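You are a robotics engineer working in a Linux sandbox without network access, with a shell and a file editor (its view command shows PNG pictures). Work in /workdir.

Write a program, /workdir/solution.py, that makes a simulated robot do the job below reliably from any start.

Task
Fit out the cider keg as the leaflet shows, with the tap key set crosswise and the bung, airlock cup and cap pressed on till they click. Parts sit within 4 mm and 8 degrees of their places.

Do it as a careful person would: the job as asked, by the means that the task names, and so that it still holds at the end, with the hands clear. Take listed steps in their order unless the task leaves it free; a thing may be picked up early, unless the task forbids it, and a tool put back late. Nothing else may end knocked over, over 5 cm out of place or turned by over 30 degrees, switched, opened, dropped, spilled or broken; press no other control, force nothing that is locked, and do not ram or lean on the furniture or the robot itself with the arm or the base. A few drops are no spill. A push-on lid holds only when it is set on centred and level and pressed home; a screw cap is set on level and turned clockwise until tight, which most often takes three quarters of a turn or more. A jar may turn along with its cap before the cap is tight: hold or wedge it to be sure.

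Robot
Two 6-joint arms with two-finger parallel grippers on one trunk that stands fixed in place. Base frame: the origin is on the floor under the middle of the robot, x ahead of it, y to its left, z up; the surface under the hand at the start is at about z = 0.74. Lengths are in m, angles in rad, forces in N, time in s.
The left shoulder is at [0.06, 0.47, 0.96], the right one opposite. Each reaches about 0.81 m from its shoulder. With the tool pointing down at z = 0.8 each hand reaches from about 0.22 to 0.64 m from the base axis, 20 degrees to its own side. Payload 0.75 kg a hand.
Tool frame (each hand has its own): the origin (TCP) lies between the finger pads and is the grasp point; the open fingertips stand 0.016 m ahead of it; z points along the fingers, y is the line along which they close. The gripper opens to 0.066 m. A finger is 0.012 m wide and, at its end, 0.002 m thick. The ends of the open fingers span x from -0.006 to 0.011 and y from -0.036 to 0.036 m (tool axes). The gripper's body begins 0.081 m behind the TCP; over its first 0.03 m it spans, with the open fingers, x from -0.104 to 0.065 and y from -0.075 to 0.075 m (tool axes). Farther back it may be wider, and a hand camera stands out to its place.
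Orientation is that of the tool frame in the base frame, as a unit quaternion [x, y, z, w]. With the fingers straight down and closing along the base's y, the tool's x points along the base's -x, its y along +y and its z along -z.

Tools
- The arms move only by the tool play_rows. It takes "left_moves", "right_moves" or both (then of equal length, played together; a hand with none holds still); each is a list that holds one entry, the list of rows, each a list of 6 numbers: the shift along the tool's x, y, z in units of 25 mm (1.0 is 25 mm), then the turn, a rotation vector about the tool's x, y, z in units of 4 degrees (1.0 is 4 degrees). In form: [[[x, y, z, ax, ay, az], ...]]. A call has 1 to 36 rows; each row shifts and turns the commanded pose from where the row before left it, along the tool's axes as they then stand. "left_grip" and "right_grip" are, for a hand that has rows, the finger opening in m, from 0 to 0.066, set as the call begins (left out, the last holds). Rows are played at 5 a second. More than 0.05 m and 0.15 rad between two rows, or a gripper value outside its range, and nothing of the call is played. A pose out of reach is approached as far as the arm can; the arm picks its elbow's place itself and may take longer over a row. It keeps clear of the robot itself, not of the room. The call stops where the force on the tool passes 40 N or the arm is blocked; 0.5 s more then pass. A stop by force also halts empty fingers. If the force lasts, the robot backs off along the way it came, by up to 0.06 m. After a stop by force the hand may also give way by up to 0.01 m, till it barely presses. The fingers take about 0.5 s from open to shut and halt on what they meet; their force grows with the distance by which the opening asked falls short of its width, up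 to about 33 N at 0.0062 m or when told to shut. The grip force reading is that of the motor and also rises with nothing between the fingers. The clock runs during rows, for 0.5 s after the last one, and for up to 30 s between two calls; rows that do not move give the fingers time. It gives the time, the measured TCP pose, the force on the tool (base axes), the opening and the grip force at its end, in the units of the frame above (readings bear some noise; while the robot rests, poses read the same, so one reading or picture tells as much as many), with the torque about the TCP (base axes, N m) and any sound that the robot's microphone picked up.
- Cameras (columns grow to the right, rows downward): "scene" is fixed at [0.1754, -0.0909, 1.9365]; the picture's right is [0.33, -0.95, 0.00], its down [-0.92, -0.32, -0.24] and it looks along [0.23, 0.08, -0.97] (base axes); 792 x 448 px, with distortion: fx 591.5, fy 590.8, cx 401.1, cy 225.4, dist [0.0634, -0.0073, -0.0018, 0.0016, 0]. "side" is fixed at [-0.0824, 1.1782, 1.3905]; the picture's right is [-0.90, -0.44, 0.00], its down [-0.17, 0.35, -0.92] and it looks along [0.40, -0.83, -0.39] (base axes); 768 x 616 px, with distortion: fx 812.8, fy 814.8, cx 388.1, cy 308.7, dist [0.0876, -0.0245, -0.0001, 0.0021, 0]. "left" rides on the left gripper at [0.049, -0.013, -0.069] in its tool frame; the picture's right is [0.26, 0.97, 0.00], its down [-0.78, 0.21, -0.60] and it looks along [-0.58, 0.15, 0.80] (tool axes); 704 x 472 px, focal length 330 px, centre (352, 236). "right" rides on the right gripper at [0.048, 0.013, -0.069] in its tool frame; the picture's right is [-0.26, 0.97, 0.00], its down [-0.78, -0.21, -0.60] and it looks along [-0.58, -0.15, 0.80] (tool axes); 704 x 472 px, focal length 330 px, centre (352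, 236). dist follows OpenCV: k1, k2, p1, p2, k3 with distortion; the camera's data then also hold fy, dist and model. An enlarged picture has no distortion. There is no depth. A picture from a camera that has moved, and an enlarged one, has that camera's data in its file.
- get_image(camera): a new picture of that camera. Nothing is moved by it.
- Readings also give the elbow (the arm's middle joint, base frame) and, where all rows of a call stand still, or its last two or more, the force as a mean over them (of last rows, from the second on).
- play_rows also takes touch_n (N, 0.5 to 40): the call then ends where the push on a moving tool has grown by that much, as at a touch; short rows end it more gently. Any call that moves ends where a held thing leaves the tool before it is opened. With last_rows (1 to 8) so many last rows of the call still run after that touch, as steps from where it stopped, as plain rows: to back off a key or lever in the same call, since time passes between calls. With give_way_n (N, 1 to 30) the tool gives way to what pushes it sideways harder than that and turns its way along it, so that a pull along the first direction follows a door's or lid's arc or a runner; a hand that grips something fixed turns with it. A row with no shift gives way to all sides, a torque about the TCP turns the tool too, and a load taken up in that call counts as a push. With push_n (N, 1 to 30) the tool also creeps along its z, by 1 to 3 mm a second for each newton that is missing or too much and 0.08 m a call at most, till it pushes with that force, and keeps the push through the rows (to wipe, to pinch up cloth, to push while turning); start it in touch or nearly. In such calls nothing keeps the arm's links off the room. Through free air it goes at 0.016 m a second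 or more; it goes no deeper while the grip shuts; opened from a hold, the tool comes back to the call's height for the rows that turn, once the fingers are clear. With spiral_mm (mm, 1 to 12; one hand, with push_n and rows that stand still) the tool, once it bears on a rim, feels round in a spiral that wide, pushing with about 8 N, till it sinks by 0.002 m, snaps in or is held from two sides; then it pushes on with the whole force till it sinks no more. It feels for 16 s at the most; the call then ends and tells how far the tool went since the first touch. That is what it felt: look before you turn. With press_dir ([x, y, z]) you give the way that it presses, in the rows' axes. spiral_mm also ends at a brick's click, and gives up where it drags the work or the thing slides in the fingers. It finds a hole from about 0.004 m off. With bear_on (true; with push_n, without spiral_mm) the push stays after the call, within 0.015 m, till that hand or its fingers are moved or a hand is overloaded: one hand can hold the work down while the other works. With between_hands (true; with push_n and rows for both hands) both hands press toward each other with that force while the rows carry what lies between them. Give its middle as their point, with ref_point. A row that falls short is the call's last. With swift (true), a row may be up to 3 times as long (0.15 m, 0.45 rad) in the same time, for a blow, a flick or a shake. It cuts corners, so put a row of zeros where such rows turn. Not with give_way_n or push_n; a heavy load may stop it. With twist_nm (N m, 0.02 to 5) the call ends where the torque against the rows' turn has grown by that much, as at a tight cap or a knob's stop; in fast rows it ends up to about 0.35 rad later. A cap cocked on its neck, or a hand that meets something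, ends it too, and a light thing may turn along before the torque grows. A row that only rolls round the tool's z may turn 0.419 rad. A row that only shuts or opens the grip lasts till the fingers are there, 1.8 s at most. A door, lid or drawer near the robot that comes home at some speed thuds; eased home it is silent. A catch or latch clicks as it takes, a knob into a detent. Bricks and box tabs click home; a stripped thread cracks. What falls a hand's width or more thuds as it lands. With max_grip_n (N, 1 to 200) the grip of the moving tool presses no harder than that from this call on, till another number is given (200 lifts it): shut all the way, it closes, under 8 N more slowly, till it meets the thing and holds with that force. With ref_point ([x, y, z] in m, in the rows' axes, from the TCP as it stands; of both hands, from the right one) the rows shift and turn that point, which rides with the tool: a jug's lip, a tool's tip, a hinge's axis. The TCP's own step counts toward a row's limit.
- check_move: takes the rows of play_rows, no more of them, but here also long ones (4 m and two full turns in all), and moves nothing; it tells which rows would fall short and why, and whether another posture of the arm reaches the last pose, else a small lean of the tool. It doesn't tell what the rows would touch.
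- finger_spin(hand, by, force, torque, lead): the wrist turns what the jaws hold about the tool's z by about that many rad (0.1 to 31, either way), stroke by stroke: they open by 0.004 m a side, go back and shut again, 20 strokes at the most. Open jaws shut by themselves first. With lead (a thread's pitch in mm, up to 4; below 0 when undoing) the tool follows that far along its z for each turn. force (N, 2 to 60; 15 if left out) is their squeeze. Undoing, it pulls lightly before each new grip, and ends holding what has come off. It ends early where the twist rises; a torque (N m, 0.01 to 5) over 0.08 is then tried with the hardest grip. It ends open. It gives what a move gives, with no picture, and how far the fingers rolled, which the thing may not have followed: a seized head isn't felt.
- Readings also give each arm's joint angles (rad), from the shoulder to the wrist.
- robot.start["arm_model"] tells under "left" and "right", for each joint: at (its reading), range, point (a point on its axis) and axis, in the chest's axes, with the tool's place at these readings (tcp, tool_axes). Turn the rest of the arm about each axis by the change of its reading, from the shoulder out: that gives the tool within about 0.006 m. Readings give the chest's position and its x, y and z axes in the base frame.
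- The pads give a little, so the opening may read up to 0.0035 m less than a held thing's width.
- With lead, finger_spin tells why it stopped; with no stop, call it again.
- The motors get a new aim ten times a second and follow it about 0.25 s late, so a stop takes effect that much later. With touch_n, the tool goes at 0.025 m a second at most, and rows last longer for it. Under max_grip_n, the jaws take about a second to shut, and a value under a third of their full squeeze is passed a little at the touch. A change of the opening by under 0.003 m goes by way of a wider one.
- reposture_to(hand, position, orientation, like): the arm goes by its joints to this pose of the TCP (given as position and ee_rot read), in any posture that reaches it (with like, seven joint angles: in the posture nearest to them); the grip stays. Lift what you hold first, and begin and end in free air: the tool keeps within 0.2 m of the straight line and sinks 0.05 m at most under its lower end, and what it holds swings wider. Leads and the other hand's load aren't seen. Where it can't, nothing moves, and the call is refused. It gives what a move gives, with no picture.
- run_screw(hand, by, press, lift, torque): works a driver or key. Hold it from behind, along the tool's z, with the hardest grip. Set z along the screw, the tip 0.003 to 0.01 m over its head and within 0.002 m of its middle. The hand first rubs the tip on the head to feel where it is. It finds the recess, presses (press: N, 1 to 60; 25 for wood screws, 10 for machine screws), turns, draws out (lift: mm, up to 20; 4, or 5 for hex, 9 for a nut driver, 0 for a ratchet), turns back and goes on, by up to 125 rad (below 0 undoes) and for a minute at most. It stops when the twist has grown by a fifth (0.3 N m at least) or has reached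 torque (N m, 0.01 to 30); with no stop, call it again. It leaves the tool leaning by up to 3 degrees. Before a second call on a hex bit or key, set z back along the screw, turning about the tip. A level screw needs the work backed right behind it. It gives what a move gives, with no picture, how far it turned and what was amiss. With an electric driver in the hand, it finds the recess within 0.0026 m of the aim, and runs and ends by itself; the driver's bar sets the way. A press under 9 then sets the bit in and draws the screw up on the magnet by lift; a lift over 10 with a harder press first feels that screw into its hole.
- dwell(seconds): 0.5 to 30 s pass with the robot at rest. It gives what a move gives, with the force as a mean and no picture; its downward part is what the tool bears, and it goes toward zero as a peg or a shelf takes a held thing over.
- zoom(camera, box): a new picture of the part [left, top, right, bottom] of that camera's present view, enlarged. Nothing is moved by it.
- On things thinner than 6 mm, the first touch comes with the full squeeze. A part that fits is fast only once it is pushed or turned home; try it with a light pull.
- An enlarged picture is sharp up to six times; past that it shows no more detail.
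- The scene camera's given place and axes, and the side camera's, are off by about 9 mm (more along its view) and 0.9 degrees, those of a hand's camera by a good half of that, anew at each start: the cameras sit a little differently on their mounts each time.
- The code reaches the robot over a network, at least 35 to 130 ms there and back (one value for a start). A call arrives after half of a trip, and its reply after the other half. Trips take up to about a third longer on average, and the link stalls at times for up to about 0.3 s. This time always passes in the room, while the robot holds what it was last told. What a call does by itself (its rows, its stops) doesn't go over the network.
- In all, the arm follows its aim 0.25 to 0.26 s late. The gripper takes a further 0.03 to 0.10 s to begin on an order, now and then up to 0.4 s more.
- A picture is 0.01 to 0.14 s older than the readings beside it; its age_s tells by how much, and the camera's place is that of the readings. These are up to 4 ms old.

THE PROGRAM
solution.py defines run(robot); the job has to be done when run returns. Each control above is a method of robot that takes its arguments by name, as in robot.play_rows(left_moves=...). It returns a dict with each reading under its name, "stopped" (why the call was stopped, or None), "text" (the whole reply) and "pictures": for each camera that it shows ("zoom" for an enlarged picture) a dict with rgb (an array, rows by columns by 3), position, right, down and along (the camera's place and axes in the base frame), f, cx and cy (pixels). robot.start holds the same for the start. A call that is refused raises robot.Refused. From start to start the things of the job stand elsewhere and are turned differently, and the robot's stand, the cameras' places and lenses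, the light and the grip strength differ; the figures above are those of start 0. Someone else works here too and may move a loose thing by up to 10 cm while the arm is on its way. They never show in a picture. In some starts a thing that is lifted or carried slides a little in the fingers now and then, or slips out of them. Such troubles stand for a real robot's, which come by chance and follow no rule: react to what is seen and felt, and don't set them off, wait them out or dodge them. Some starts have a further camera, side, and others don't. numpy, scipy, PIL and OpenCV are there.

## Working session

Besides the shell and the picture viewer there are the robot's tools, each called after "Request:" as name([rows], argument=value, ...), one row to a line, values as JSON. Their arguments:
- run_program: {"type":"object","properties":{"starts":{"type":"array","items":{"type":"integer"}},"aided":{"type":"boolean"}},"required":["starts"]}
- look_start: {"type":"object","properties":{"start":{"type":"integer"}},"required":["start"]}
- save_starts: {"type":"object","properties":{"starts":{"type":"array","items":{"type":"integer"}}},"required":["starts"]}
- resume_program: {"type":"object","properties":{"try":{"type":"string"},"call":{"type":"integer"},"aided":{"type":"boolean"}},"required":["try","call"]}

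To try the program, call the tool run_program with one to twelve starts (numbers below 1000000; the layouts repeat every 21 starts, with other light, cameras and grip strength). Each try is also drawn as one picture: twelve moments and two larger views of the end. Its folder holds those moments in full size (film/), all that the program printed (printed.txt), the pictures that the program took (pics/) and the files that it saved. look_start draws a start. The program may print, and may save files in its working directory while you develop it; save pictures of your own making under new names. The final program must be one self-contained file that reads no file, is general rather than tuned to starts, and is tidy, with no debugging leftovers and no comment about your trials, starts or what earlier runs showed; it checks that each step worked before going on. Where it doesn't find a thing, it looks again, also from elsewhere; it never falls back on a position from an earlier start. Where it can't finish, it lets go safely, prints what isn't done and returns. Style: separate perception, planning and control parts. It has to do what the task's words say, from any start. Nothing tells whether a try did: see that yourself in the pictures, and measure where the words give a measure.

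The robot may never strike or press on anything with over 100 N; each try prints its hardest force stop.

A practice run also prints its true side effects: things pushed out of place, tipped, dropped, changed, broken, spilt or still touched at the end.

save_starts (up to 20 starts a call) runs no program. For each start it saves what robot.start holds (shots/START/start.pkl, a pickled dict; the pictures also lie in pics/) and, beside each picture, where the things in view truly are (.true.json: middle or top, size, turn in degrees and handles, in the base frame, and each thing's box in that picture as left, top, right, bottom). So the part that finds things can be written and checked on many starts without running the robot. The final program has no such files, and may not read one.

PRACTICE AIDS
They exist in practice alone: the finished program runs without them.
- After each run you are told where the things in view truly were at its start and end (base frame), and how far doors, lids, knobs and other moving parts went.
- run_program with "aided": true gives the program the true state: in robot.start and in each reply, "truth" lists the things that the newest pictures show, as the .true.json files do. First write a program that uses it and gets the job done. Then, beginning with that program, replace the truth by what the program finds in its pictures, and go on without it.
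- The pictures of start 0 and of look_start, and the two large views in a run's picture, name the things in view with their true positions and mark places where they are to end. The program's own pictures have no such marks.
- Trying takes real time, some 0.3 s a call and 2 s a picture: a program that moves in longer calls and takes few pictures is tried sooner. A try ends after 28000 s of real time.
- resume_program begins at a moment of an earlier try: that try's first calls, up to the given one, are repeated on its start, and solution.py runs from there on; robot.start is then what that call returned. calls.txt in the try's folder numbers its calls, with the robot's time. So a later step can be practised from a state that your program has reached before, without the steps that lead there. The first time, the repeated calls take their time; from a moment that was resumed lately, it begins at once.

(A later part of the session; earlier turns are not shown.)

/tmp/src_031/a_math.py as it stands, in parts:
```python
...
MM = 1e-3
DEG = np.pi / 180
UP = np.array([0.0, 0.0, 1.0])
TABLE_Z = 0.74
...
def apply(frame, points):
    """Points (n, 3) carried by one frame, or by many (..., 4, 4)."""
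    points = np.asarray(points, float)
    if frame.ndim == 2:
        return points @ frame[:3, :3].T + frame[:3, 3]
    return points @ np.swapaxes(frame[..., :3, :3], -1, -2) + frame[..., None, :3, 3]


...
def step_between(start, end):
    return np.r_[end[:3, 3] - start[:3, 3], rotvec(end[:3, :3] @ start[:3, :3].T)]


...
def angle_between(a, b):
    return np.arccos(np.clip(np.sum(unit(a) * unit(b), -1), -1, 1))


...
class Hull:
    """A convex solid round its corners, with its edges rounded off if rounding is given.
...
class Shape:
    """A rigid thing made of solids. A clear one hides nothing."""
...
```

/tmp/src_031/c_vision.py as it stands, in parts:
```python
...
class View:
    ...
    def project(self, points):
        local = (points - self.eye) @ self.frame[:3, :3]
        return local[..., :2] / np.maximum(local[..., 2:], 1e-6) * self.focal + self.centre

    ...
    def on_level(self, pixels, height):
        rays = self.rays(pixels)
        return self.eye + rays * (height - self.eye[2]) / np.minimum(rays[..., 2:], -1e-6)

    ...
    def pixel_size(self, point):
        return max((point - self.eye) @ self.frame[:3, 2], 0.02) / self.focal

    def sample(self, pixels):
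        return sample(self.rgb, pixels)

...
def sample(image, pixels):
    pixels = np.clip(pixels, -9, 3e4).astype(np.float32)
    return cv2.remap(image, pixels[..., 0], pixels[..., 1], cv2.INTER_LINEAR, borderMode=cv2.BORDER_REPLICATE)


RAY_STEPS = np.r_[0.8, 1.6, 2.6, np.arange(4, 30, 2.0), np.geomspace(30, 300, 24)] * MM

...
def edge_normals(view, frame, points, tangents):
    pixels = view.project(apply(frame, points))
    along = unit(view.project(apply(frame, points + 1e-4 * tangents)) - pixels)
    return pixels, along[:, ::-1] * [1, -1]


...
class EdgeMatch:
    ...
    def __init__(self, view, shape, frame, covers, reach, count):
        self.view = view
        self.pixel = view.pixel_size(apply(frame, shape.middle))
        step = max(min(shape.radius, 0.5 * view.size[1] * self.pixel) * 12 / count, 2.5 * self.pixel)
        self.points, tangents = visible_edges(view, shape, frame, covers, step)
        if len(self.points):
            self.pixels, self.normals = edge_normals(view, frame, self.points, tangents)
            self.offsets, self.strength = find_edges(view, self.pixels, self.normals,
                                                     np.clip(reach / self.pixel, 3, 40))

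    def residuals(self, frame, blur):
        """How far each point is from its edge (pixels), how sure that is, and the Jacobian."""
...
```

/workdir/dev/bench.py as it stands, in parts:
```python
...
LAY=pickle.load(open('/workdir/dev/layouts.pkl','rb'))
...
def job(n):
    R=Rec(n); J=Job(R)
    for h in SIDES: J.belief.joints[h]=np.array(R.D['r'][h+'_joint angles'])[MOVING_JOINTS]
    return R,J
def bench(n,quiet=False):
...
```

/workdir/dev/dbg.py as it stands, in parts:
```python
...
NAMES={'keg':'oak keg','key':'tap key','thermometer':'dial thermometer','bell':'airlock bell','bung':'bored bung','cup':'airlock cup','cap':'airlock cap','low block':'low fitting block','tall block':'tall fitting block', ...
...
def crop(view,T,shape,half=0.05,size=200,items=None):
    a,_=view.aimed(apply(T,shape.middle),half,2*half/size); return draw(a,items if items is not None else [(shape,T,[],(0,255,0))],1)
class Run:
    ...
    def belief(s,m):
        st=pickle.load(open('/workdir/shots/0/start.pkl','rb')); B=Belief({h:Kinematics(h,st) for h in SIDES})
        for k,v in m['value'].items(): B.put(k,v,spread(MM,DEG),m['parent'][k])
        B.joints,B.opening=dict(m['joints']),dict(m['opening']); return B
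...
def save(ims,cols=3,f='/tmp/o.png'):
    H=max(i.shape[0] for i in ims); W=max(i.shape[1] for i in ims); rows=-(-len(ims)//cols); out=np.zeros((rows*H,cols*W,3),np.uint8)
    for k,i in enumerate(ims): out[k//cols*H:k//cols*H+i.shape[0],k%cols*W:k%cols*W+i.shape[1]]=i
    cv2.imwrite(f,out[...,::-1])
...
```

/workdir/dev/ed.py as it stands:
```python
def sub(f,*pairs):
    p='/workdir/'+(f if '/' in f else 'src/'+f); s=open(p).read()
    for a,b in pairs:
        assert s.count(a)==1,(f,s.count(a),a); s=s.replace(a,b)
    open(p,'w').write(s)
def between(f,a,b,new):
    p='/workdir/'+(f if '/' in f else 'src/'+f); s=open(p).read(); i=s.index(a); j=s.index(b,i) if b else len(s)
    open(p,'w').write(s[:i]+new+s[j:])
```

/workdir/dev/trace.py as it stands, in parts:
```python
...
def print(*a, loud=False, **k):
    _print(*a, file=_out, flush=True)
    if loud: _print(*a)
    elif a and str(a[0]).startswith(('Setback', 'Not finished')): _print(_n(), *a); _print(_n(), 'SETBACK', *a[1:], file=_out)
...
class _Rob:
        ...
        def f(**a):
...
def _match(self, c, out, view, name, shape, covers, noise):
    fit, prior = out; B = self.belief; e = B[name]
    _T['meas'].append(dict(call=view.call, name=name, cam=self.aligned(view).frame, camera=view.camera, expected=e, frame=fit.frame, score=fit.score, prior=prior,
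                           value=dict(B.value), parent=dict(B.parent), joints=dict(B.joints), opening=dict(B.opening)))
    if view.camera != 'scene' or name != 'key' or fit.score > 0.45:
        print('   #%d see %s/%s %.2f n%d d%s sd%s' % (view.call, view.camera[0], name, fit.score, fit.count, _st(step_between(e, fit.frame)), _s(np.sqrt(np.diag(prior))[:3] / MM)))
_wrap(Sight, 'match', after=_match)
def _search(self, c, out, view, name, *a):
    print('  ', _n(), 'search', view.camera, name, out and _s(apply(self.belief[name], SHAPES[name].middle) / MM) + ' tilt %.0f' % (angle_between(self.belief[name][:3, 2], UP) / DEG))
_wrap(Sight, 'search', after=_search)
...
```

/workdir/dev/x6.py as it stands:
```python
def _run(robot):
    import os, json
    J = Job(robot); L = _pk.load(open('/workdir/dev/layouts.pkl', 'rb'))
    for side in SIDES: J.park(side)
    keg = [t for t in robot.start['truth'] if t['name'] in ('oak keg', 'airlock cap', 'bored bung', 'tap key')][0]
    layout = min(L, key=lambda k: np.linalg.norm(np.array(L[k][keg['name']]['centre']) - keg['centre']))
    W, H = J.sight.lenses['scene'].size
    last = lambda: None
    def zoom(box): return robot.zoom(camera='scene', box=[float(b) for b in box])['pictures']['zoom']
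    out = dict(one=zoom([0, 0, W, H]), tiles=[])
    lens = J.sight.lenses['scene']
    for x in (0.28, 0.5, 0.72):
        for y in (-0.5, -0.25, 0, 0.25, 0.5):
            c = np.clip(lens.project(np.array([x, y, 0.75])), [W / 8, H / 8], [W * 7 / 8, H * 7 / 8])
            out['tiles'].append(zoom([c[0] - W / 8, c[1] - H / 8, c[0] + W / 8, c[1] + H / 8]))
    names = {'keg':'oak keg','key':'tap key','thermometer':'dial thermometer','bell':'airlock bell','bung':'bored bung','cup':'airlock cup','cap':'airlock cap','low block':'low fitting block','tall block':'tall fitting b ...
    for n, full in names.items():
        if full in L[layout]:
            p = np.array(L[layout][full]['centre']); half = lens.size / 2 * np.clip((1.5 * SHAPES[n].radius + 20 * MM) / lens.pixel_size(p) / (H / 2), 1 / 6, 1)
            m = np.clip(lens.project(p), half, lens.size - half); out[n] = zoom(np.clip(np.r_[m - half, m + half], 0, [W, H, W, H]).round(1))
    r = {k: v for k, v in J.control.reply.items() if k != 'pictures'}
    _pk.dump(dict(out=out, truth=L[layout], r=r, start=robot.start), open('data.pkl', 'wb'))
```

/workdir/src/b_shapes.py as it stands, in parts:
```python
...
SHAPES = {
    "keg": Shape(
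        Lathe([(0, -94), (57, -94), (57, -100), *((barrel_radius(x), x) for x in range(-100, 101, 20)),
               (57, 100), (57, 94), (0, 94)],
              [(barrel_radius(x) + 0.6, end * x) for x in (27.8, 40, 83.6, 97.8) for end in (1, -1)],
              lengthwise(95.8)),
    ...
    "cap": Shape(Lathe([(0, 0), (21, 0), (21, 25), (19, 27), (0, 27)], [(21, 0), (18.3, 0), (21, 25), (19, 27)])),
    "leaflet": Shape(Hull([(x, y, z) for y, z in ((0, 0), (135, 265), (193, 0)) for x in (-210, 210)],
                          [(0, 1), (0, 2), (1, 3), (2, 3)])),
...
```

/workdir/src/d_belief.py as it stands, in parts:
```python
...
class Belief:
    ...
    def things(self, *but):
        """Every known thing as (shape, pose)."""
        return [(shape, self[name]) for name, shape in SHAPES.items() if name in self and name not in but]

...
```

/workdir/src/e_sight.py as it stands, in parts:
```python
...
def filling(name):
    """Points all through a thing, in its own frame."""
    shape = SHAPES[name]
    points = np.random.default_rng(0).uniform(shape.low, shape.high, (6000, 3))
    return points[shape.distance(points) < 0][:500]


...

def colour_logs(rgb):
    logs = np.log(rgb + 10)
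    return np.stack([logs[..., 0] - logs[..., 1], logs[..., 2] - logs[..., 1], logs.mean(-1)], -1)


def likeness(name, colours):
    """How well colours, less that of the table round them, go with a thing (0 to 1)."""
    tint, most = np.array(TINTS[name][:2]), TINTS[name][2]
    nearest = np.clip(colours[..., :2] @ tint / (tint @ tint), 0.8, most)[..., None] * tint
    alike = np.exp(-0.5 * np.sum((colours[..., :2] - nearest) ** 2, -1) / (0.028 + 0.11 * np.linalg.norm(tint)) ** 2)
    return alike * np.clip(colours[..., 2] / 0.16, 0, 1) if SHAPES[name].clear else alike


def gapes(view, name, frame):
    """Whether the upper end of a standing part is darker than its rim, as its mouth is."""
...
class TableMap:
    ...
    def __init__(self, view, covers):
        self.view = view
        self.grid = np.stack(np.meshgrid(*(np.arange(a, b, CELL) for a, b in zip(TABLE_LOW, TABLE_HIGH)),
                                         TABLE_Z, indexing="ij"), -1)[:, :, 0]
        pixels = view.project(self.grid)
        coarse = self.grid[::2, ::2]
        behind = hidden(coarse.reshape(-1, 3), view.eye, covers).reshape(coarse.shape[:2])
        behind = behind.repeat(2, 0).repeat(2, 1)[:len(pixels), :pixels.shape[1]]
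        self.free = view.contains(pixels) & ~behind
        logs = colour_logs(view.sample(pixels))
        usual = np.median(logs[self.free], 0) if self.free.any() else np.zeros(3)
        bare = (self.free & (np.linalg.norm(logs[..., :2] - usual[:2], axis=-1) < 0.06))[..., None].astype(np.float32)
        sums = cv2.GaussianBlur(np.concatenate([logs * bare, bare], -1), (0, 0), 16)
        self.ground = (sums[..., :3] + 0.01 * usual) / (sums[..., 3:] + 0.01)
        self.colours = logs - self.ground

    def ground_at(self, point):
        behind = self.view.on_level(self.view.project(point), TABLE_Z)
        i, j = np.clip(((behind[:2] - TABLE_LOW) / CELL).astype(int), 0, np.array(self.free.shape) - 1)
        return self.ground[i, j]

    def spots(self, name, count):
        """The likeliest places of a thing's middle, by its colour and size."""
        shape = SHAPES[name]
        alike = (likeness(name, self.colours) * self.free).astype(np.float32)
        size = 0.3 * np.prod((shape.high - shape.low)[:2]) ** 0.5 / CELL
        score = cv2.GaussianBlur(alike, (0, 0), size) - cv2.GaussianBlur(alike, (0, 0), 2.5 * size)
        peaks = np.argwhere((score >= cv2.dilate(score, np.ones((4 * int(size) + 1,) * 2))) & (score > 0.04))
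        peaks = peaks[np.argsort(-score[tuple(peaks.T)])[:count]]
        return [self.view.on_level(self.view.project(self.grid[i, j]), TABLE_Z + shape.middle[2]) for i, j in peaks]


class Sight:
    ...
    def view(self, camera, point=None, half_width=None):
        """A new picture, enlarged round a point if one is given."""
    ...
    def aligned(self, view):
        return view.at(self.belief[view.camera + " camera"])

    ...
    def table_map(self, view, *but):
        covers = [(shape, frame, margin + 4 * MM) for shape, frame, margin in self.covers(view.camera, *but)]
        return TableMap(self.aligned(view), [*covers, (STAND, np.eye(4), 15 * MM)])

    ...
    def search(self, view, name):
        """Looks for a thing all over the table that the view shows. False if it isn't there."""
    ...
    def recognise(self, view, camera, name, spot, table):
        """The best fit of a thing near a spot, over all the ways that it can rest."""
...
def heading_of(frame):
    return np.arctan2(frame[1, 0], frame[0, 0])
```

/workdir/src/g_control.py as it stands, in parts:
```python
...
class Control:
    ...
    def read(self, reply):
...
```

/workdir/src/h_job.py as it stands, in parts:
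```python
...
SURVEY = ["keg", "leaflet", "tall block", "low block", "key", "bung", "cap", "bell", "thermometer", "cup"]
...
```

View /tmp/o.png

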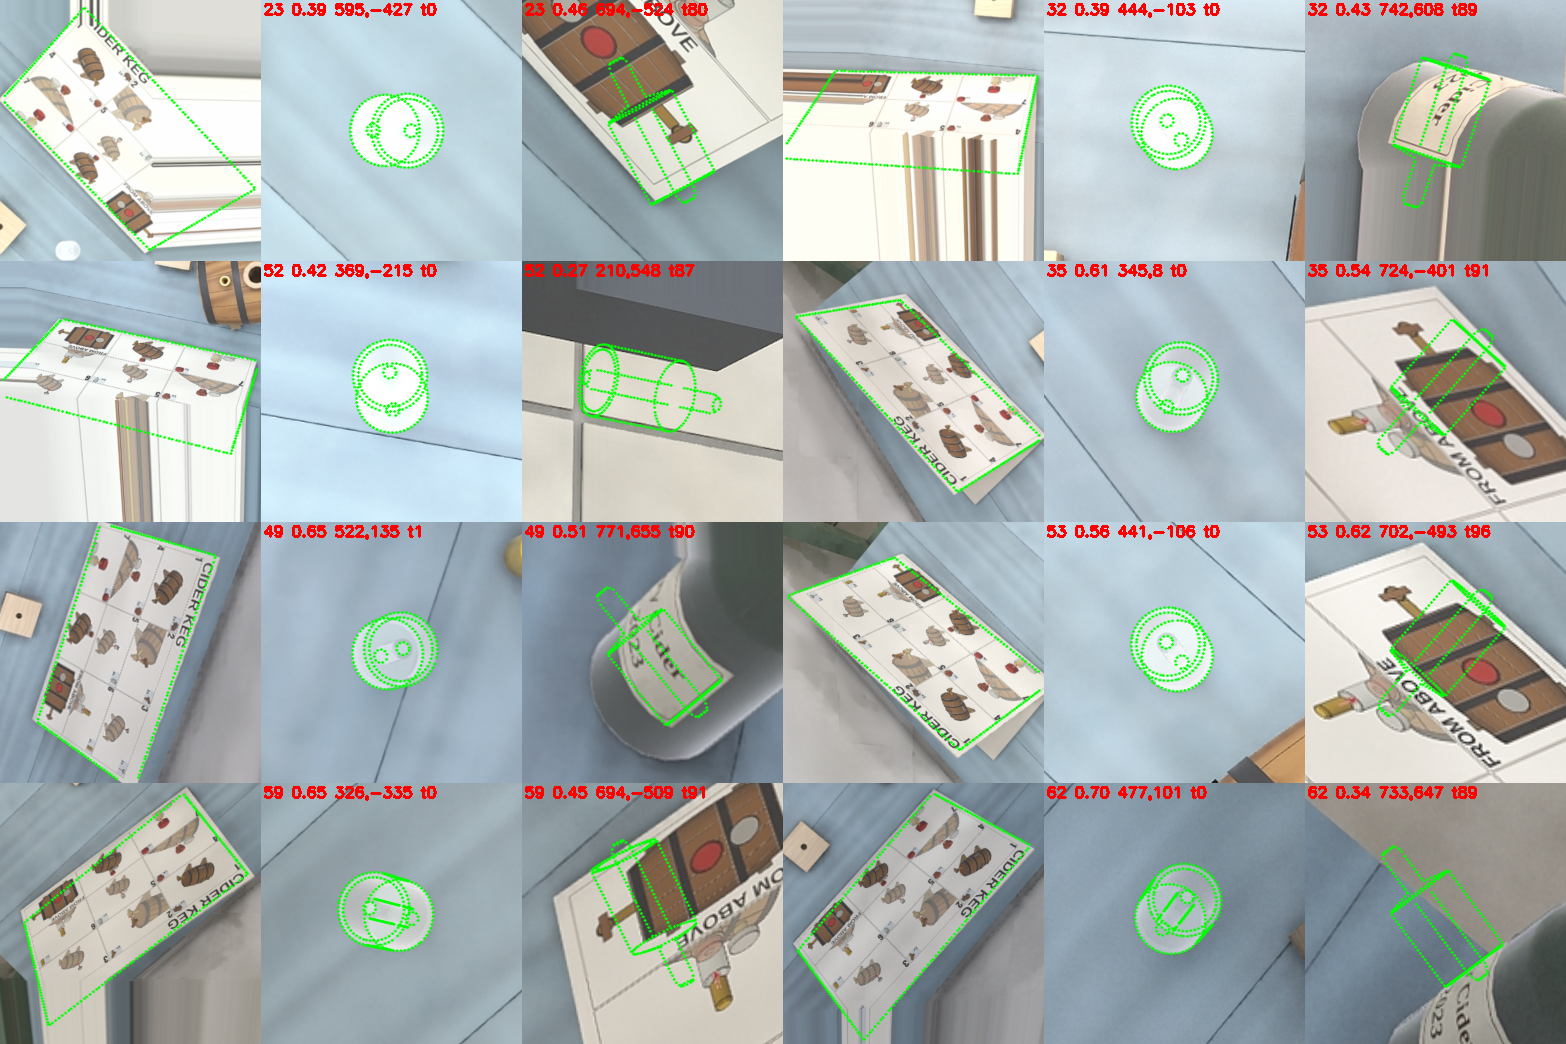

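```bash
cd /workdir; python - <<'E'
exec(open('/workdir/dev/ed.py').read())
sub('c_vision.py',('''        if len(self.points):
            self.pixels, self.normals = edge_normals(view, frame, self.points, tangents)
            self.offsets''','''        if len(self.points):
            pixels, normals = edge_normals(view, frame, self.points, tangents)
            lit = view.sample(pixels + np.array([-3, 0, 3])[:, None, None] * normals).min((0, 2)) < BURNT
            self.points, self.pixels, self.normals = self.points[lit], pixels[lit], normals[lit]
        if len(self.points):
            self.offsets'''),
('''RAY_STEPS = ''','''BURNT = 247
RAY_STEPS = '''))
sub('e_sight.py',('''    logs = np.log(rgb + 10)
    return np.stack([logs[..., 0] - logs[..., 1], logs[..., 2] - logs[..., 1], logs.mean(-1)], -1)
''','''    """Red and blue against green, the brightness, and whether the colour is washed out."""
    red, green, blue = np.moveaxis(np.log(rgb + 10), -1, 0)
    return np.stack([red - green, blue - green, (red + green + blue) / 3, rgb[..., 0] > BURNT], -1)
'''),
('''np.clip(colours[..., :2] @ tint / (tint @ tint), 0.8, most)''','''np.clip(colours[..., :2] @ tint / (tint @ tint), 0.8 - 0.4 * colours[..., 3], most)'''),
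('''else np.zeros(3)
''','''else np.zeros(4)
'''),
('''(sums[..., :3] + 0.01 * usual) / (sums[..., 3:] + 0.01)''','''(sums[..., :4] + 0.01 * usual) / (sums[..., 4:] + 0.01)'''),
('''        peaks = np.argwhere((score >= cv2.dilate(score, np.ones((4 * int(size) + 1,) * 2))) & (score > 0.04))
        peaks = peaks[np.argsort(-score[tuple(peaks.T)])[:count]]
        return [self.view.on_level(self.view.project(self.grid[i, j]), TABLE_Z + shape.middle[2]) for i, j in peaks]
''','''        peaks = (score >= cv2.dilate(score, np.ones((4 * int(size) + 1,) * 2))) & (score > 0.04)
        points = self.grid[peaks][np.argsort(-score[peaks])]
        spots = [self.view.on_level(self.view.project(point), TABLE_Z + shape.middle[2]) for point in points]
        return [spot for spot in spots if name == "leaflet" or within_reach(spot)][:count]
'''),
('''def colour_logs(''','''def within_reach(points):
    """Whether points are on that part of the table where the loose things can be."""
    x, y = points[..., 0], np.abs(points[..., 1])
    return (x < 0.8) & (y < 0.62) & (x + y < 1.25)


def colour_logs('''))
E
cat > /tmp/a.py <<'E'
exec(open('/workdir/dev/bench.py').read().split("if __name__")[0])
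for n in [23,32,52,35,49,53,59,62,26,36,61,48]+list(range(21)):
    R,J=job(n); S,B=J.sight,J.belief; view=S.view('scene'); J.search(view,'keg')
    table=S.table_map(view,'leaflet'); row=[]
    for spot in table.spots('leaflet',2):
        s0=spot; sc=[]
        for k in range(3):
            v=S.aligned(S.view('scene',spot,1.5*SHAPES['leaflet'].radius+20*MM)); f=S.recognise(v,'scene','leaflet',spot,table)[0]
            if f.frame is None: break
            spot=apply(f.frame,SHAPES['leaflet'].middle); sc.append('%.2f(%d,%d,%d)'%(f.score,*spot[:2]*1e3,heading_of(f.frame)/DEG))
            if f.score>0.85: break
        row.append('[%d,%d] '%tuple(s0[:2]*1e3)+' '.join(sc))
        if f.score>0.85: break
    print(n,n%21,' | '.join(row),flush=True)
E
python /tmp/a.py
```

```text
23 2 [394,579] 0.29(273,467,-89) 0.04(273,235,-90) 0.02(273,28,-89) | [859,-335] 0.91(810,-357,-93)
32 11 [741,-228] 0.93(793,-307,-85)
52 10 [525,585] 0.40(415,407,-90) 0.22(258,309,-95) 0.49(239,309,-89) | [807,-619] 0.88(816,-417,-90)
35 14 [879,-285] 0.66(797,-208,-79) 0.65(797,-208,-79) 0.64(797,-208,-79) | [476,-589] 0.24(284,-532,-90) 0.08(254,-329,-98) 0.05(232,-104,-89)
49 7 [738,-202] 0.66(737,-142,-89) 0.66(737,-142,-89) 0.66(737,-142,-89) | [855,603] 0.18(778,509,-87) 0.17(785,394,-90) 0.14(781,271,-90)
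53 11 [871,-285] 0.63(798,-325,-84) 0.68(795,-317,-86) 0.70(802,-320,-86) | [378,-598] 0.30(257,-543,-105) 0.04(258,-331,-91) 0.04(261,-149,-91)
59 17 [882,-333] 0.64(814,-352,-92) 0.73(799,-342,-94) 0.73(796,-342,-95) | [882,453] 0.12(846,260,-88) 0.12(852,72,-88) 0.12(852,73,-88)
62 20 [747,-242] 0.60(759,-208,-90) 0.59(761,-208,-90) 0.59(760,-208,-90) | [866,464] 0.19(808,220,-90) 0.20(804,212,-91) 0.22(810,209,-93)
26 5 [730,-288] 0.73(790,-385,-83) 0.71(790,-384,-83) 0.71(790,-385,-83) | [603,555] 0.23(527,701,-88) 0.45(532,811,-90) 0.43(533,804,-90)
36 15 [880,-281] 0.73(865,-373,-98) 0.72(864,-374,-98) 0.74(864,-374,-98) | [284,612] 0.31(238,504,-115) 0.11(231,331,-86) 0.06(244,235,-89)
61 19 [823,-111] 0.91(811,-134,-85)
48 6 [818,-199] 0.93(797,-221,-88)
0 0 [768,-245] 0.72(778,-316,-92) 0.72(778,-316,-92) 0.72(778,-316,-92) | [328,-615] 0.30(464,-741,-64) 0.29(636,-734,-54) 0.62(757,-735,-91)
1 1 [733,-193] 0.68(748,-231,-98) 0.68(747,-231,-98) 0.68(747,-231,-98) | [837,-598] 0.31(678,-649,-104) 0.36(676,-645,-101) 0.36(676,-645,-101)
2 2 [822,-331] 0.83(817,-347,-92) 0.84(817,-347,-92) 0.84(817,-347,-92) | [454,579] 0.48(282,527,-89) 0.48(282,461,-89) 0.47(282,443,-89)
3 3 [733,-213] 0.62(741,-190,-100) 0.65(740,-190,-100) 0.65(740,-190,-101) | [854,384] 0.13(771,226,-94) 0.11(768,226,-89) 0.14(772,227,-95)
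4 4 [853,-374] 0.73(801,-404,-83) 0.74(801,-404,-83) 0.74(801,-404,-83) | [365,614] 0.32(308,486,-89) 0.28(297,520,-91) 0.13(255,382,-89)
5 5 [837,-384] 0.71(809,-419,-84) 0.71(809,-419,-84) 0.71(809,-419,-84) | [547,550] 0.53(463,800,-90) 0.52(463,841,-90) 0.52(463,809,-90)
6 6 [860,-322] 0.67(794,-243,-88) 0.69(794,-243,-88) 0.68(794,-243,-88) | [860,461] 0.20(808,411,-95) 0.21(808,306,-91) 0.14(800,166,-93)
7 7 [793,-194] 0.67(738,-139,-89) 0.68(738,-139,-89) 0.67(738,-139,-89) | [358,-597] 0.25(267,-465,-91) 0.36(161,-302,-90) 0.45(162,-160,-90)
8 8 [889,-235] 0.73(824,-240,-92) 0.73(825,-240,-92) 0.74(824,-240,-92) | [889,571] 0.50(809,642,-90) 0.49(810,616,-90) 0.48(810,628,-90)
9 9 [230,-599] 0.31(244,-470,-94) 0.17(258,-365,-89) 0.05(251,-166,-97) | [713,-130] 0.83(767,-189,-96) 0.83(767,-189,-96) 0.83(767,-189,-96)
10 10 [831,-324] 0.74(829,-400,-89) 0.74(829,-400,-89) 0.74(829,-400,-89) | [345,621] 0.28(488,596,-89) 0.25(483,648,-93) 0.24(484,649,-93)
11 11 [815,-302] 0.83(791,-312,-86) 0.77(789,-312,-86) 0.78(789,-312,-86) | [216,-613] 0.20(226,-392,-89) 0.09(229,-247,-90) 0.09(231,-117,-91)
12 12 [836,-334] 0.67(794,-405,-94) 0.67(795,-405,-94) 0.68(795,-405,-94) | [457,565] 0.55(267,522,-89) 0.52(267,476,-89) 0.50(267,473,-89)
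13 13 [853,-274] 0.69(853,-302,-96) 0.70(856,-305,-97) 0.69(853,-303,-96) | [853,643] 0.28(799,379,-89) 0.36(801,380,-89) 0.37(802,381,-89)
14 14 [827,-234] 0.75(787,-217,-80) 0.75(787,-217,-80) 0.75(787,-217,-80) | [827,578] 0.33(1062,540,-89) 0.36(1062,493,-89) 0.32(1065,448,-90)
15 15 [848,-313] 0.78(859,-363,-97) 0.78(859,-362,-97) 0.78(859,-362,-97) | [366,599] 0.15(291,423,-92) 0.04(260,249,-88) 0.23(164,91,-89)
16 16 [841,-143] 0.75(872,-215,-82) 0.76(872,-215,-82) 0.76(872,-215,-82) | [841,-607] 0.43(821,-611,-92) 0.45(816,-607,-92) 0.44(820,-607,-92)
17 17 [822,-261] 0.87(796,-349,-95)
18 18 [835,-252] 0.70(794,-226,-78) 0.71(794,-226,-78) 0.71(794,-226,-78) | [835,-624] 0.43(769,-628,-89) 0.41(768,-630,-89) 0.42(767,-630,-89)
19 19 [874,-198] 0.65(803,-138,-85) 0.66(805,-138,-85) 0.66(805,-138,-85) | [450,-587] 0.13(257,-555,-96) 0.17(224,-498,-89) 0.12(223,-426,-89)
20 20 [860,-323] 0.60(794,-232,-90) 0.61(769,-215,-90) 0.62(769,-215,-90) | [360,622] 0.33(262,481,-90) 0.28(195,304,-93) 0.03(269,223,-86)
```

```bash
cd /workdir; cat > /tmp/a.py <<'E'
exec(open('/workdir/dev/bench.py').read().split("if __name__")[0])
print(LAY[7]['leaflet']); ims=[]
for n in [49,7,35,62,3,61]:
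    R,J=job(n); S,B=J.sight,J.belief; view=S.view('scene'); J.search(view,'keg'); J.search(view,'leaflet')
    v=S.aligned(view); ims.append(crop(v,B['leaflet'],SHAPES['leaflet'],0.3,440))
save(ims,3)
E
python /tmp/a.py; grep -n "class Hull" -A28 src/a_math.py src/b_shapes.py | cut -d- -f3- | head -40
```

```text
{'name': 'leaflet', 'centre': [0.729, -0.138, 0.873], 'size': [0.42, 0.193, 0.265], 'yaw': -90.0, 'tilt': 0, 'foot_top_z': [0.74, 1.005]}
src/a_math.py:172:class Hull:
    """A convex solid round its corners, with its edges rounded off if rounding is given.

    lines: the pairs of corners that show as edges in a picture.
    """

    def __init__(self, corners, lines=(), rounding=0):
        self.points, self.lines, self.rounding = np.array(corners, float) * MM, lines, rounding * MM
        self.planes = np.unique(ConvexHull(self.points).equations.round(7), axis=0)
        self.corners = self.points + self.rounding * np.sign(self.points - self.points.mean(0))

    def distance(self, points):
        heights = points @ self.planes[:, :3].T + self.planes[:, 3]
        if not self.rounding:
            return heights.max(-1)
        return np.linalg.norm(np.maximum(heights, 0), axis=-1) + np.minimum(heights.max(-1), 0) - self.rounding

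    def edges(self, eye, step):
        found = []
        for a, b in (self.points[list(line)] for line in self.lines):
            points, tangents = along_line(a, b, step)
            if not self.rounding:
                found.append((points, tangents))
                continue
            for side in unit(np.cross(b - a, eye - a)) * [[self.rounding], [-self.rounding]]:
                shown = self.distance(points + side) > -0.02 * MM
                found.append((points[shown] + side, tangents[shown]))
        return found
```

View /tmp/o.png

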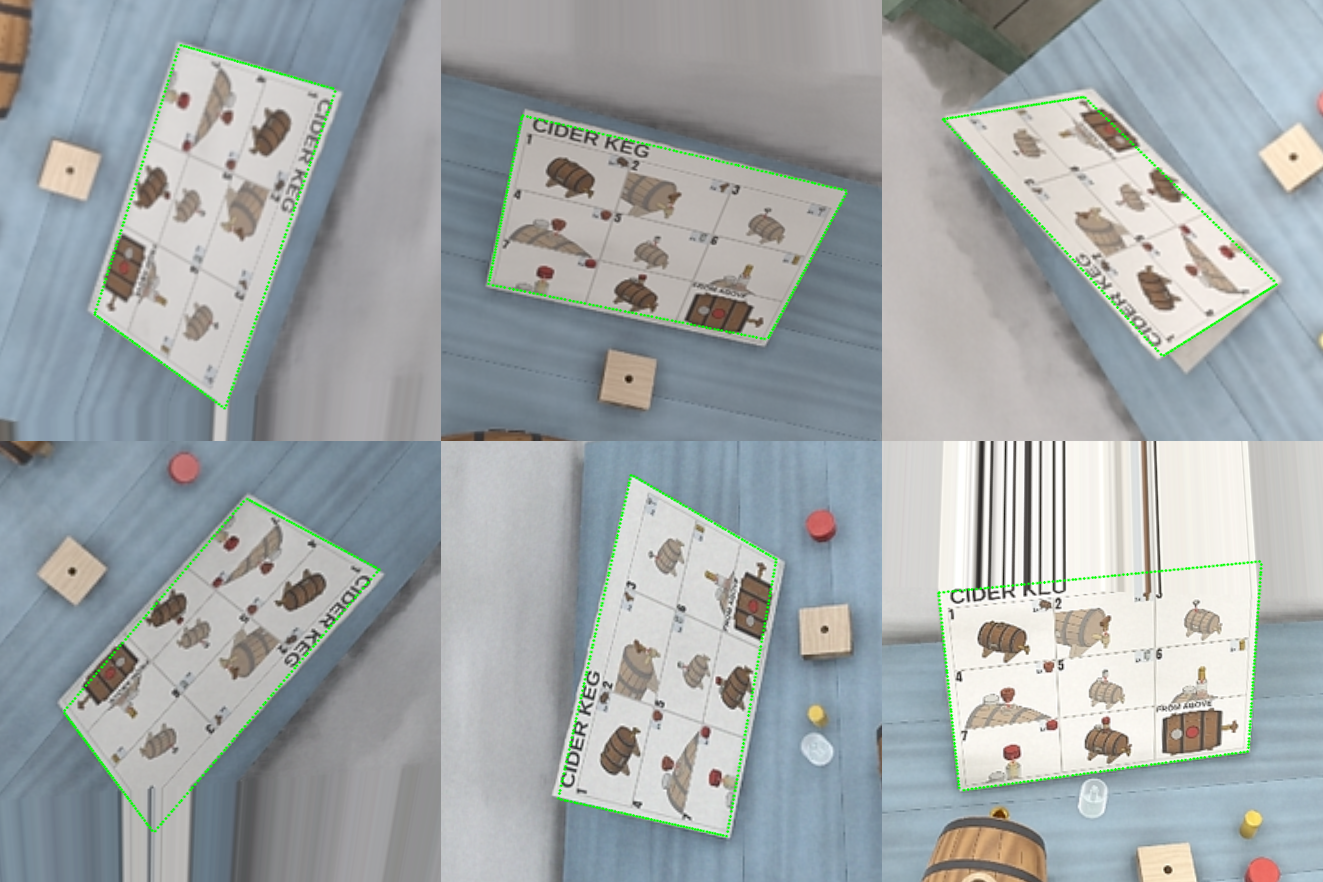

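```bash
cd /workdir; cat > /tmp/a.py <<'E'
exec(open('/workdir/dev/bench.py').read().split("if __name__")[0])
Js=[]
for n in [49,7,35,62,3,53,59,36,26,20]:
    R,J=job(n); view=J.sight.view('scene'); J.search(view,'keg'); Js.append((J,view,dict(J.belief.value),J.belief.covariance.copy()))
for run,h in ((145,265),(150,265),(153,265),(157,265),(162,265)):
    SHAPES['leaflet']=Shape(Hull([(x, y, z) for y, z in ((0, 0), (run, h), (193, 0)) for x in (-210, 210)],[(0, 1), (0, 2), (1, 3), (2, 3)])); filling.cache_clear(); sc=[]
    for J,view,val,cov in Js:
        S=J.sight; table=S.table_map(view,'leaflet'); best=0
        for spot in table.spots('leaflet',2):
            best=max(best,S.recognise(S.aligned(S.view('scene',spot,0.45)),'scene','leaflet',spot,table)[0].score)
        sc.append(best)
    print(run,h,np.round(sc,2),np.mean(sc).round(3),flush=True)
E
python /tmp/a.py
```

```text
145 265 [0.93 0.94 0.89 0.93 0.76 0.79 0.94 0.93 0.68 0.79] 0.859
150 265 [0.97 0.97 0.97 0.97 0.97 0.96 0.98 0.97 0.67 0.96] 0.94
153 265 [0.94 0.95 0.97 0.93 0.94 0.94 0.97 0.91 0.83 0.95] 0.931
157 265 [0.87 0.91 0.9  0.92 0.95 0.92 0.91 0.91 0.8  0.93] 0.903
162 265 [0.8  0.52 0.88 0.82 0.76 0.6  0.87 0.83 0.64 0.72] 0.745
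```

```bash
cd /workdir; sed -i 's/((0, 0), (135, 265), (193, 0))/((0, 0), (151, 265), (193, 0))/' src/b_shapes.py; (python dev/bench.py "[23,32,52,36,61,48]+list(range(10))" > /tmp/b1 2>&1 &  python dev/bench.py "[35,49,53,59,62,26]+list(range(10,21))" > /tmp/b2 2>&1; wait); cat /tmp/b1 /tmp/b2
```

```text
23 keg 0.93 lea 0.96#2 tal 0.87 low 0.87 key bun 0.96/0.64 cap 0.91/0.20 bel 0.70/0.14 the 0.84/0.46 cup 0.61/0.30
32 keg 0.92 lea 0.95 tal 0.95 low 0.89#2 key bun 0.97/0.35 cap 0.93/0.12 bel 0.80/0.13 the 0.87/0.37 cup 0.74/0.29
52 keg 0.94 lea 0.93#2 tal 0.91 low 0.87 key bun 0.94/0.55 cap 0.93/0.19 bel 0.80/0.17 the 0.84#2/0.56 cup 0.56/0.27
36 keg 0.92 lea 0.95 tal 0.90 low 0.87 key bun 0.89/0.14 cap 0.92 bel 0.81/0.10 the 0.90/0.34 cup 0.59/0.19
61 keg 0.92 lea 0.92 tal 0.92 low 0.84 key bun 0.94/0.10 cap 0.88 bel 0.78/0.03 the 0.79/0.74 cup 0.64
48 keg 0.92 lea 0.98 tal 0.88 low 0.81 key bun 0.93/0.14 cap 0.92 bel 0.74/0.04 the 0.82/0.51 cup 0.68
0 keg 0.93 lea 0.94 tal 0.88 low 0.81 key bun 0.91 cap 0.90 bel 0.77 the 0.74/0.31 cup 0.47
1 keg 0.93 lea 0.93 tal 0.86 low 0.77 key bun 0.96/0.53 cap 0.91/0.26 bel 0.72/0.17 the 0.66/0.41 cup 0.59/0.07
2 keg 0.93 lea 0.89 tal 0.88 low 0.82 key bun 0.93/0.08 cap 0.93 bel 0.77 the 0.82/0.44 cup 0.58/0.31
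3 keg 0.92 lea 0.96 tal 0.90 low 0.84 key bun 0.96 cap 0.89 bel 0.84 the 0.90/0.37 cup 0.64/0.05
4 keg 0.92 lea 0.95 tal 0.91 low 0.80 key bun 0.92 cap 0.91 bel 0.80 the 0.71/0.32 cup 0.59/0.26
5 keg 0.93 lea 0.93 tal 0.88 low 0.83 key bun 0.95/0.09 cap 0.93 bel 0.72 the 0.84/0.32 cup 0.58/0.33
6 keg 0.93 lea 0.91 tal 0.88 low 0.86 key bun 0.91/0.18 cap 0.95 bel 0.79 the 0.89/0.37 cup 0.66/0.05
7 keg 0.93 lea 0.95 tal 0.88 low 0.83 key bun 0.96 cap 0.94 bel 0.64 the 0.85/0.34 cup 0.66
8 keg 0.92 lea 0.97 tal 0.88 low 0.88 key bun 0.92/0.13 cap 0.94 bel 0.81 the 0.86/0.33 cup 0.59/0.13
9 keg 0.92 lea 0.83#2 tal 0.92 low 0.82 key bun 0.95/0.33 cap 0.90/0.11 bel MISSING 0.47#4/0.08 the 0.83/0.39 cup 0.49#3/0.23
35 keg 0.93 lea 0.98 tal 0.95 low 0.90 key bun 0.93/0.21 cap 0.92 bel 0.83 the 0.78/0.43 cup 0.61/0.19
49 keg 0.93 lea 0.96 tal 0.89 low 0.90 key bun 0.93/0.12 cap 0.94 bel 0.86/0.07 the 0.83/0.49 cup 0.65/0.10
53 keg 0.93 lea 0.95 tal 0.92 low 0.87 key bun 0.90/0.13 cap 0.93 bel 0.86/0.09 the 0.90/0.43 cup 0.58
59 keg 0.92 lea 0.98 tal 0.92 low 0.83 key bun 0.93/0.15 cap 0.93 bel 0.80 the 0.88/0.33 cup 0.65/0.03
62 keg 0.93 lea 0.97 tal 0.92 low 0.94 key bun 0.91/0.08 cap 0.92 bel 0.86 the 0.85/0.53 cup 0.70/0.04
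26 keg 0.90 lea 0.90 tal 0.87#2 low 0.85 key bun 0.95 cap 0.81 bel 0.81 the 0.74/0.46 cup WRONG 0.00#6/0.40
10 keg 0.92 lea 0.92 tal 0.85 low 0.81 key bun 0.93 cap 0.92 bel 0.75 the 0.85/0.37 cup 0.66/0.36
11 keg 0.91 lea 0.97 tal 0.95 low 0.83 key bun 0.95 cap 0.94 bel 0.86 the 0.87/0.48 cup 0.60/0.21
12 keg 0.92 lea 0.94 tal 0.92 low 0.85 key bun 0.94 cap 0.91 bel MISSING 0.38 the 0.82/0.36 cup 0.52/0.33
13 keg 0.91 lea 0.95 tal 0.93 low 0.85 key bun 0.94/0.10 cap 0.89 bel 0.84/0.06 the 0.81/0.32 cup 0.59
14 keg 0.93 lea 0.94 tal 0.88 low 0.88 key bun 0.93 cap 0.94 bel 0.80 the 0.72#2/0.30 cup 0.60
15 keg 0.92 lea 0.93 tal 0.89 low 0.82 key bun 0.95/0.42 cap 0.89/0.21 bel 0.75/0.20 the 0.82/0.49 cup 0.57/0.10
16 keg 0.92 lea 0.86 tal 0.91 low 0.84 key bun 0.94/0.15 cap 0.92 bel 0.83/0.05 the 0.87/0.40 cup 0.60
17 keg 0.94 lea 0.97 tal 0.89 low 0.80 key bun 0.96 cap 0.90 bel 0.80 the 0.78/0.47 cup 0.62
18 keg 0.93 lea 0.93 tal 0.87 low 0.85 key bun 0.95/0.48 cap 0.92/0.30 bel 0.74/0.25 the 0.80/0.67 cup 0.61
19 keg 0.93 lea 0.97 tal 0.93 low 0.88 key bun 0.94/0.09 cap 0.93 bel 0.83 the 0.91/0.40 cup 0.60/0.09
20 keg 0.94 lea 0.95 tal 0.93 low 0.82 key bun 0.91/0.13 cap 0.94 bel 0.84 the 0.81/0.52 cup 0.66/0.01
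```

```bash
cd /workdir; cat > /tmp/a.py <<'E'
exec(open('/workdir/dev/bench.py').read().split("if __name__")[0])
ims=[]
for n,name in ((61,'thermometer'),(18,'thermometer'),(52,'thermometer'),(62,'thermometer'),(9,'bell'),(12,'bell'),(7,'bell'),(23,'bung'),(26,'cup'),(9,'cup'),(0,'cup'),(1,'thermometer')):
    R,J=job(n); S,B=J.sight,J.belief; view=S.view('scene')
    for k in SURVEY[:SURVEY.index(name)]: J.search(view,k)
    table=S.table_map(view,name); t=np.array(LAY[n%21][NAMES[name]]['centre']); res=[]
    spots=table.spots(name,5)
    if n==26:
        print(np.array(spots)); spots.append(t+apply(B['keg'],SHAPES['keg'].middle)*[1,1,0]-np.array(LAY[5]['oak keg']['centre'])*[1,1,0])
        a=(likeness('cup',table.colours)*table.free*255).astype(np.uint8); cv2.imwrite('/tmp/p.png',np.dstack([a,a,np.where(table.free,a,90)])[::-1,::-1])
    for spot in spots:
        if any(np.linalg.norm(apply(f,sh.middle)-spot)<25*MM for sh,f in B.things()): continue
        v=S.aligned(S.view('scene',spot,1.5*SHAPES[name].radius+20*MM)); f=S.recognise(v,'scene',name,spot,table)[0]
        if f.frame is not None: res.append((np.linalg.norm((spot-t)[:2])<0.06,f.score,f,v,spot))
    for want in (True,False):
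        r=max([r for r in res if r[0]==want],key=lambda r:r[1],default=None)
        if r is None: ims.append(np.zeros((260,260,3),np.uint8)); continue
        im=crop(r[3],r[2].frame,SHAPES[name],1.3*SHAPES[name].radius,260).copy(); cv2.putText(im,'%d %.2f %d,%d t%d n%d'%(n,r[1],*r[4][:2]*1e3,angle_between(r[2].frame[:3,2],UP)/DEG,r[2].count),(2,14),0,0.5,(255,0,0),2); ims.append(im)
save(ims,6)
E
python /tmp/a.py
```

```text
[[0.78 0.44 0.78]
 [0.42 0.6  0.78]
 [0.23 0.6  0.78]
 [0.27 0.6  0.78]
 [0.34 0.6  0.78]]
```

View /tmp/o.png

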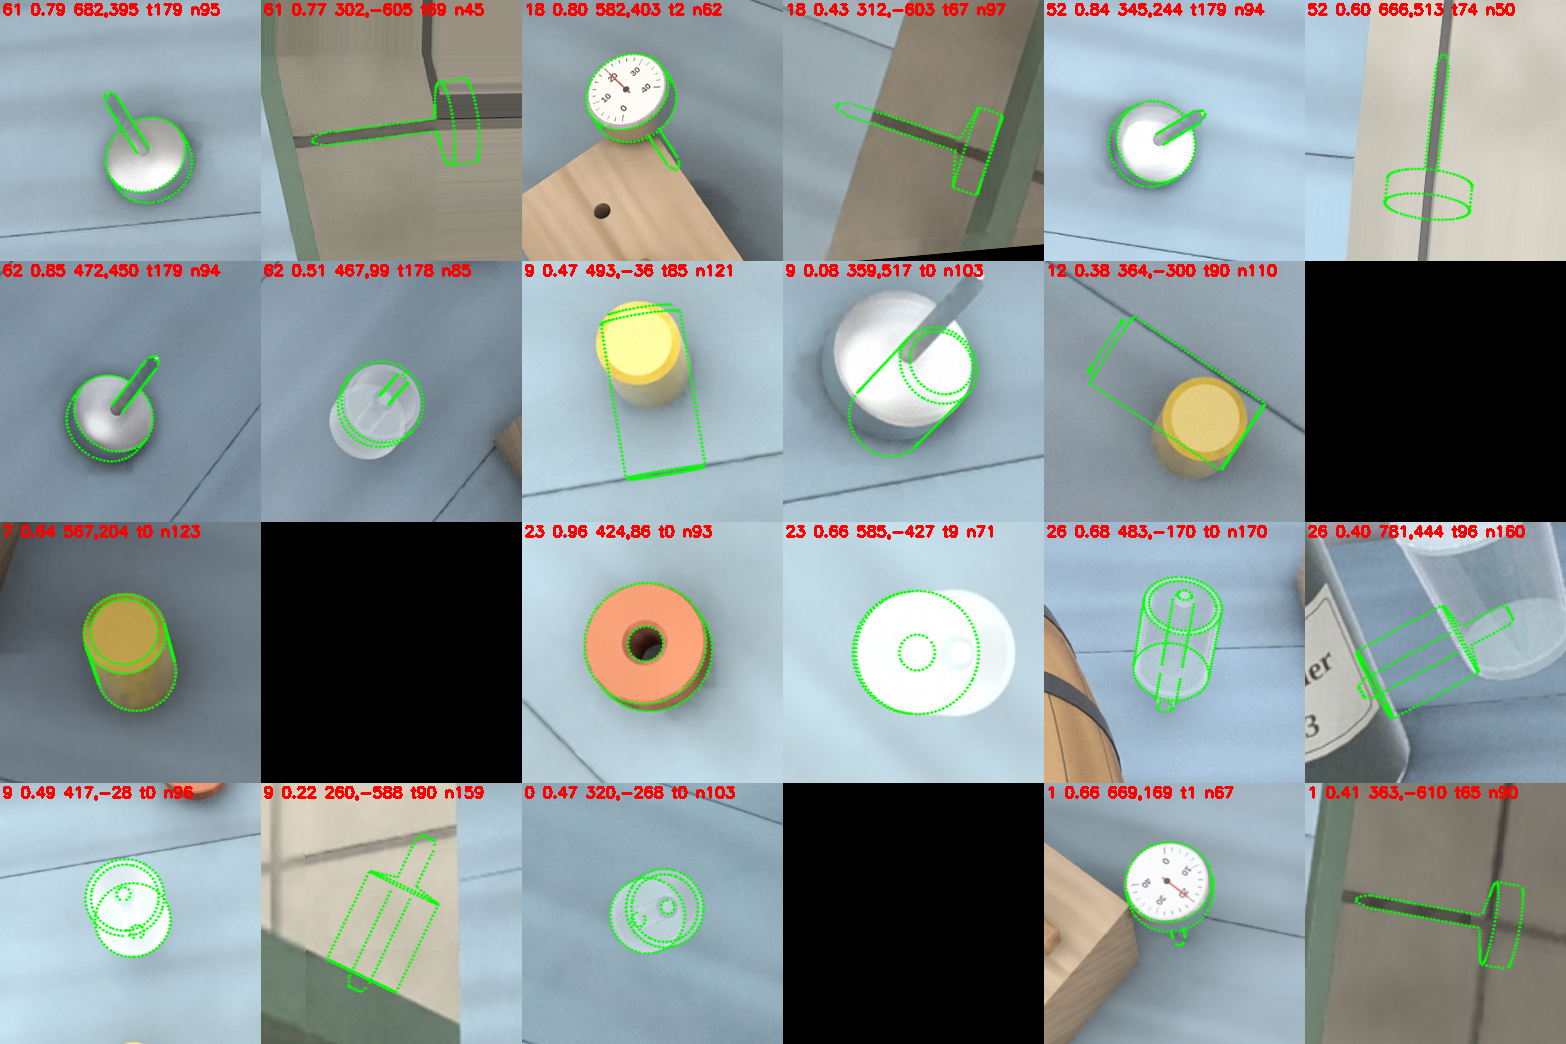

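View /tmp/p.png

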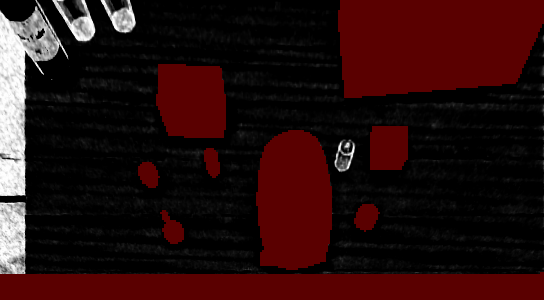

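```bash
cd /workdir; cat > /tmp/a.py <<'E'
exec(open('/workdir/dev/bench.py').read().split("if __name__")[0])
import __main__
for n in (9,12,7):
    name='bell'; R,J=job(n); S,B=J.sight,J.belief; view=S.view('scene')
    for k in SURVEY[:SURVEY.index(name)]: J.search(view,k)
    table=S.table_map(view,name); spot=table.spots(name,5)[0]; v=S.aligned(S.view('scene',spot,1.5*SHAPES[name].radius+20*MM))
    old=fit_pose
    def fp(views,shape,start,*a,**k):
        f=old(views,shape,start,*a,**k); ins=apply(f.frame,filling(name)); col=colour_logs(v.sample(v.project(ins)[None]))-table.ground_at(spot)
        print(n,'tilt %.0f'%(angle_between(start[:3,2],UP)/DEG),apply(start,shape.middle)*1e3,apply(f.frame,shape.middle)*1e3,'%.2f n%d'%(f.score,f.count),'like %.2f'%likeness(name,col).mean(),np.median(col[0],0),gapes(v,name,f.frame)); return f
    __main__.fit_pose=fp; S.recognise(v,'scene',name,spot,table); __main__.fit_pose=old
E
python /tmp/a.py | grep -v "tilt 90"
```

```text
9 tilt 0 [495.3  -36.65 762.5 ] [495.53 -36.42 763.11] 0.36 n80 like 0.69 [ 0.16 -0.58  0.09  1.  ] False
9 tilt 0 [505.08 -33.91 762.5 ] [501.74 -35.02 761.01] 0.30 n81 like 0.40 [ 0.16 -0.36 -0.26  0.  ] False
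9 tilt 0 [521.84 -14.59 762.5 ] [521.28 -16.71 763.02] 0.10 n80 like 0.00 [ 0.   -0.01 -0.07  0.  ] False
9 tilt 180 [495.41 -35.96 762.5 ] [495.74 -36.29 762.87] 0.74 n81 like 0.71 [ 0.16 -0.58  0.09  1.  ] False
9 tilt 180 [503.8 -33.  762.5] [501.29 -35.14 763.08] 0.31 n80 like 0.46 [ 0.16 -0.56 -0.24  0.  ] False
9 tilt 180 [522.33 -20.32 762.5 ] [521.63 -20.86 761.89] 0.15 n81 like 0.00 [ 0.01 -0.01 -0.09  0.  ] False
12 tilt 0 [ 362.8  -300.38  762.5 ] [ 362.94 -300.42  763.03] 0.21 n80 like 0.85 [ 0.24 -0.61  0.18  0.  ] False
12 tilt 0 [ 365.05 -278.61  762.5 ] [ 365.85 -280.49  762.4 ] 0.21 n80 like 0.04 [ 0.01 -0.01 -0.1   0.  ] False
12 tilt 0 [ 366.04 -322.69  762.5 ] [ 366.04 -321.24  761.97] 0.20 n81 like 0.02 [ 0.01 -0.01 -0.09  0.  ] False
12 tilt 180 [ 362.8  -300.38  762.5 ] [ 362.52 -300.44  764.47] 0.58 n81 like 0.83 [ 0.24 -0.61  0.18  0.  ] False
12 tilt 180 [ 364.84 -277.06  762.5 ] [ 364.77 -278.28  763.47] 0.18 n81 like 0.00 [ 0.01 -0.01 -0.09  0.  ] False
12 tilt 180 [ 365.45 -323.08  762.5 ] [ 365.72 -321.36  763.22] 0.19 n80 like 0.02 [ 0.01 -0.01 -0.09  0.  ] False
7 tilt 0 [564.33 203.86 762.5 ] [564.21 203.61 764.15] 0.64 n123 like 0.90 [ 0.33 -0.91  0.12  0.  ] False
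7 tilt 0 [573.67 208.8  762.5 ] [573.98 208.71 763.07] 0.23 n123 like 0.71 [ 0.33 -0.91  0.11  0.  ] False
7 tilt 0 [551.88 221.94 762.5 ] [549.83 220.81 762.54] 0.24 n123 like 0.00 [ 0.   0.  -0.1  0. ] False
7 tilt 180 [564.33 203.86 762.5 ] [563.98 203.48 763.62] 0.76 n122 like 0.91 [ 0.33 -0.91  0.12  0.  ] False
7 tilt 180 [572.97 208.65 762.5 ] [572.64 208.7  762.91] 0.23 n81 like 0.74 [ 0.33 -0.91  0.12  0.  ] False
7 tilt 180 [551.88 221.94 762.5 ] [550.18 221.07 763.01] 0.25 n122 like 0.00 [ 0.    0.   -0.11  0.  ] False
```

```bash
cd /workdir; cat > /tmp/a.py <<'E'
exec(open('/workdir/dev/bench.py').read().split("if __name__")[0])
import __main__
ims=[]
for n in (9,12,7):
    name='bell'; R,J=job(n); S,B=J.sight,J.belief; view=S.view('scene')
    for k in SURVEY[:SURVEY.index(name)]: J.search(view,k)
    table=S.table_map(view,name); spot=table.spots(name,5)[0]; v=S.aligned(S.view('scene',spot,1.5*SHAPES[name].radius+20*MM))
    old=fit_pose; got=[]
    def fp(views,shape,start,*a,**k):
        f=old(views,shape,start,*a,**k); got.append((start,f)); return f
    __main__.fit_pose=fp; S.recognise(v,'scene',name,spot,table); __main__.fit_pose=old
    for i in (0,3):
        s,f=got[i]; print(n,step_between(s,f.frame)*np.r_[[1e3]*3,[57]*3],v.pixel_size(spot)*1e3)
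        ims+=[crop(v,s,SHAPES[name],0.025,330),crop(v,f.frame,SHAPES[name],0.025,330)]
save(ims,4)
E
python /tmp/a.py
```

```text
9 [ 0.19  0.29  0.61  0.13  0.11 -2.48] 0.34685821868086136
9 [ 0.23 -0.5   0.37  0.42 -0.28  4.67] 0.34685821868086136
12 [-0.03 -0.01  0.53  0.09  0.46  1.96] 0.3367267271218776
12 [-0.   -0.09  1.97  0.01  0.71 -8.08] 0.3367267271218776
7 [-0.09 -0.16  1.65  0.23 -0.07  8.36] 0.4396699596598957
7 [-0.29 -0.41  1.12  0.08  0.12 10.26] 0.4396699596598957
```

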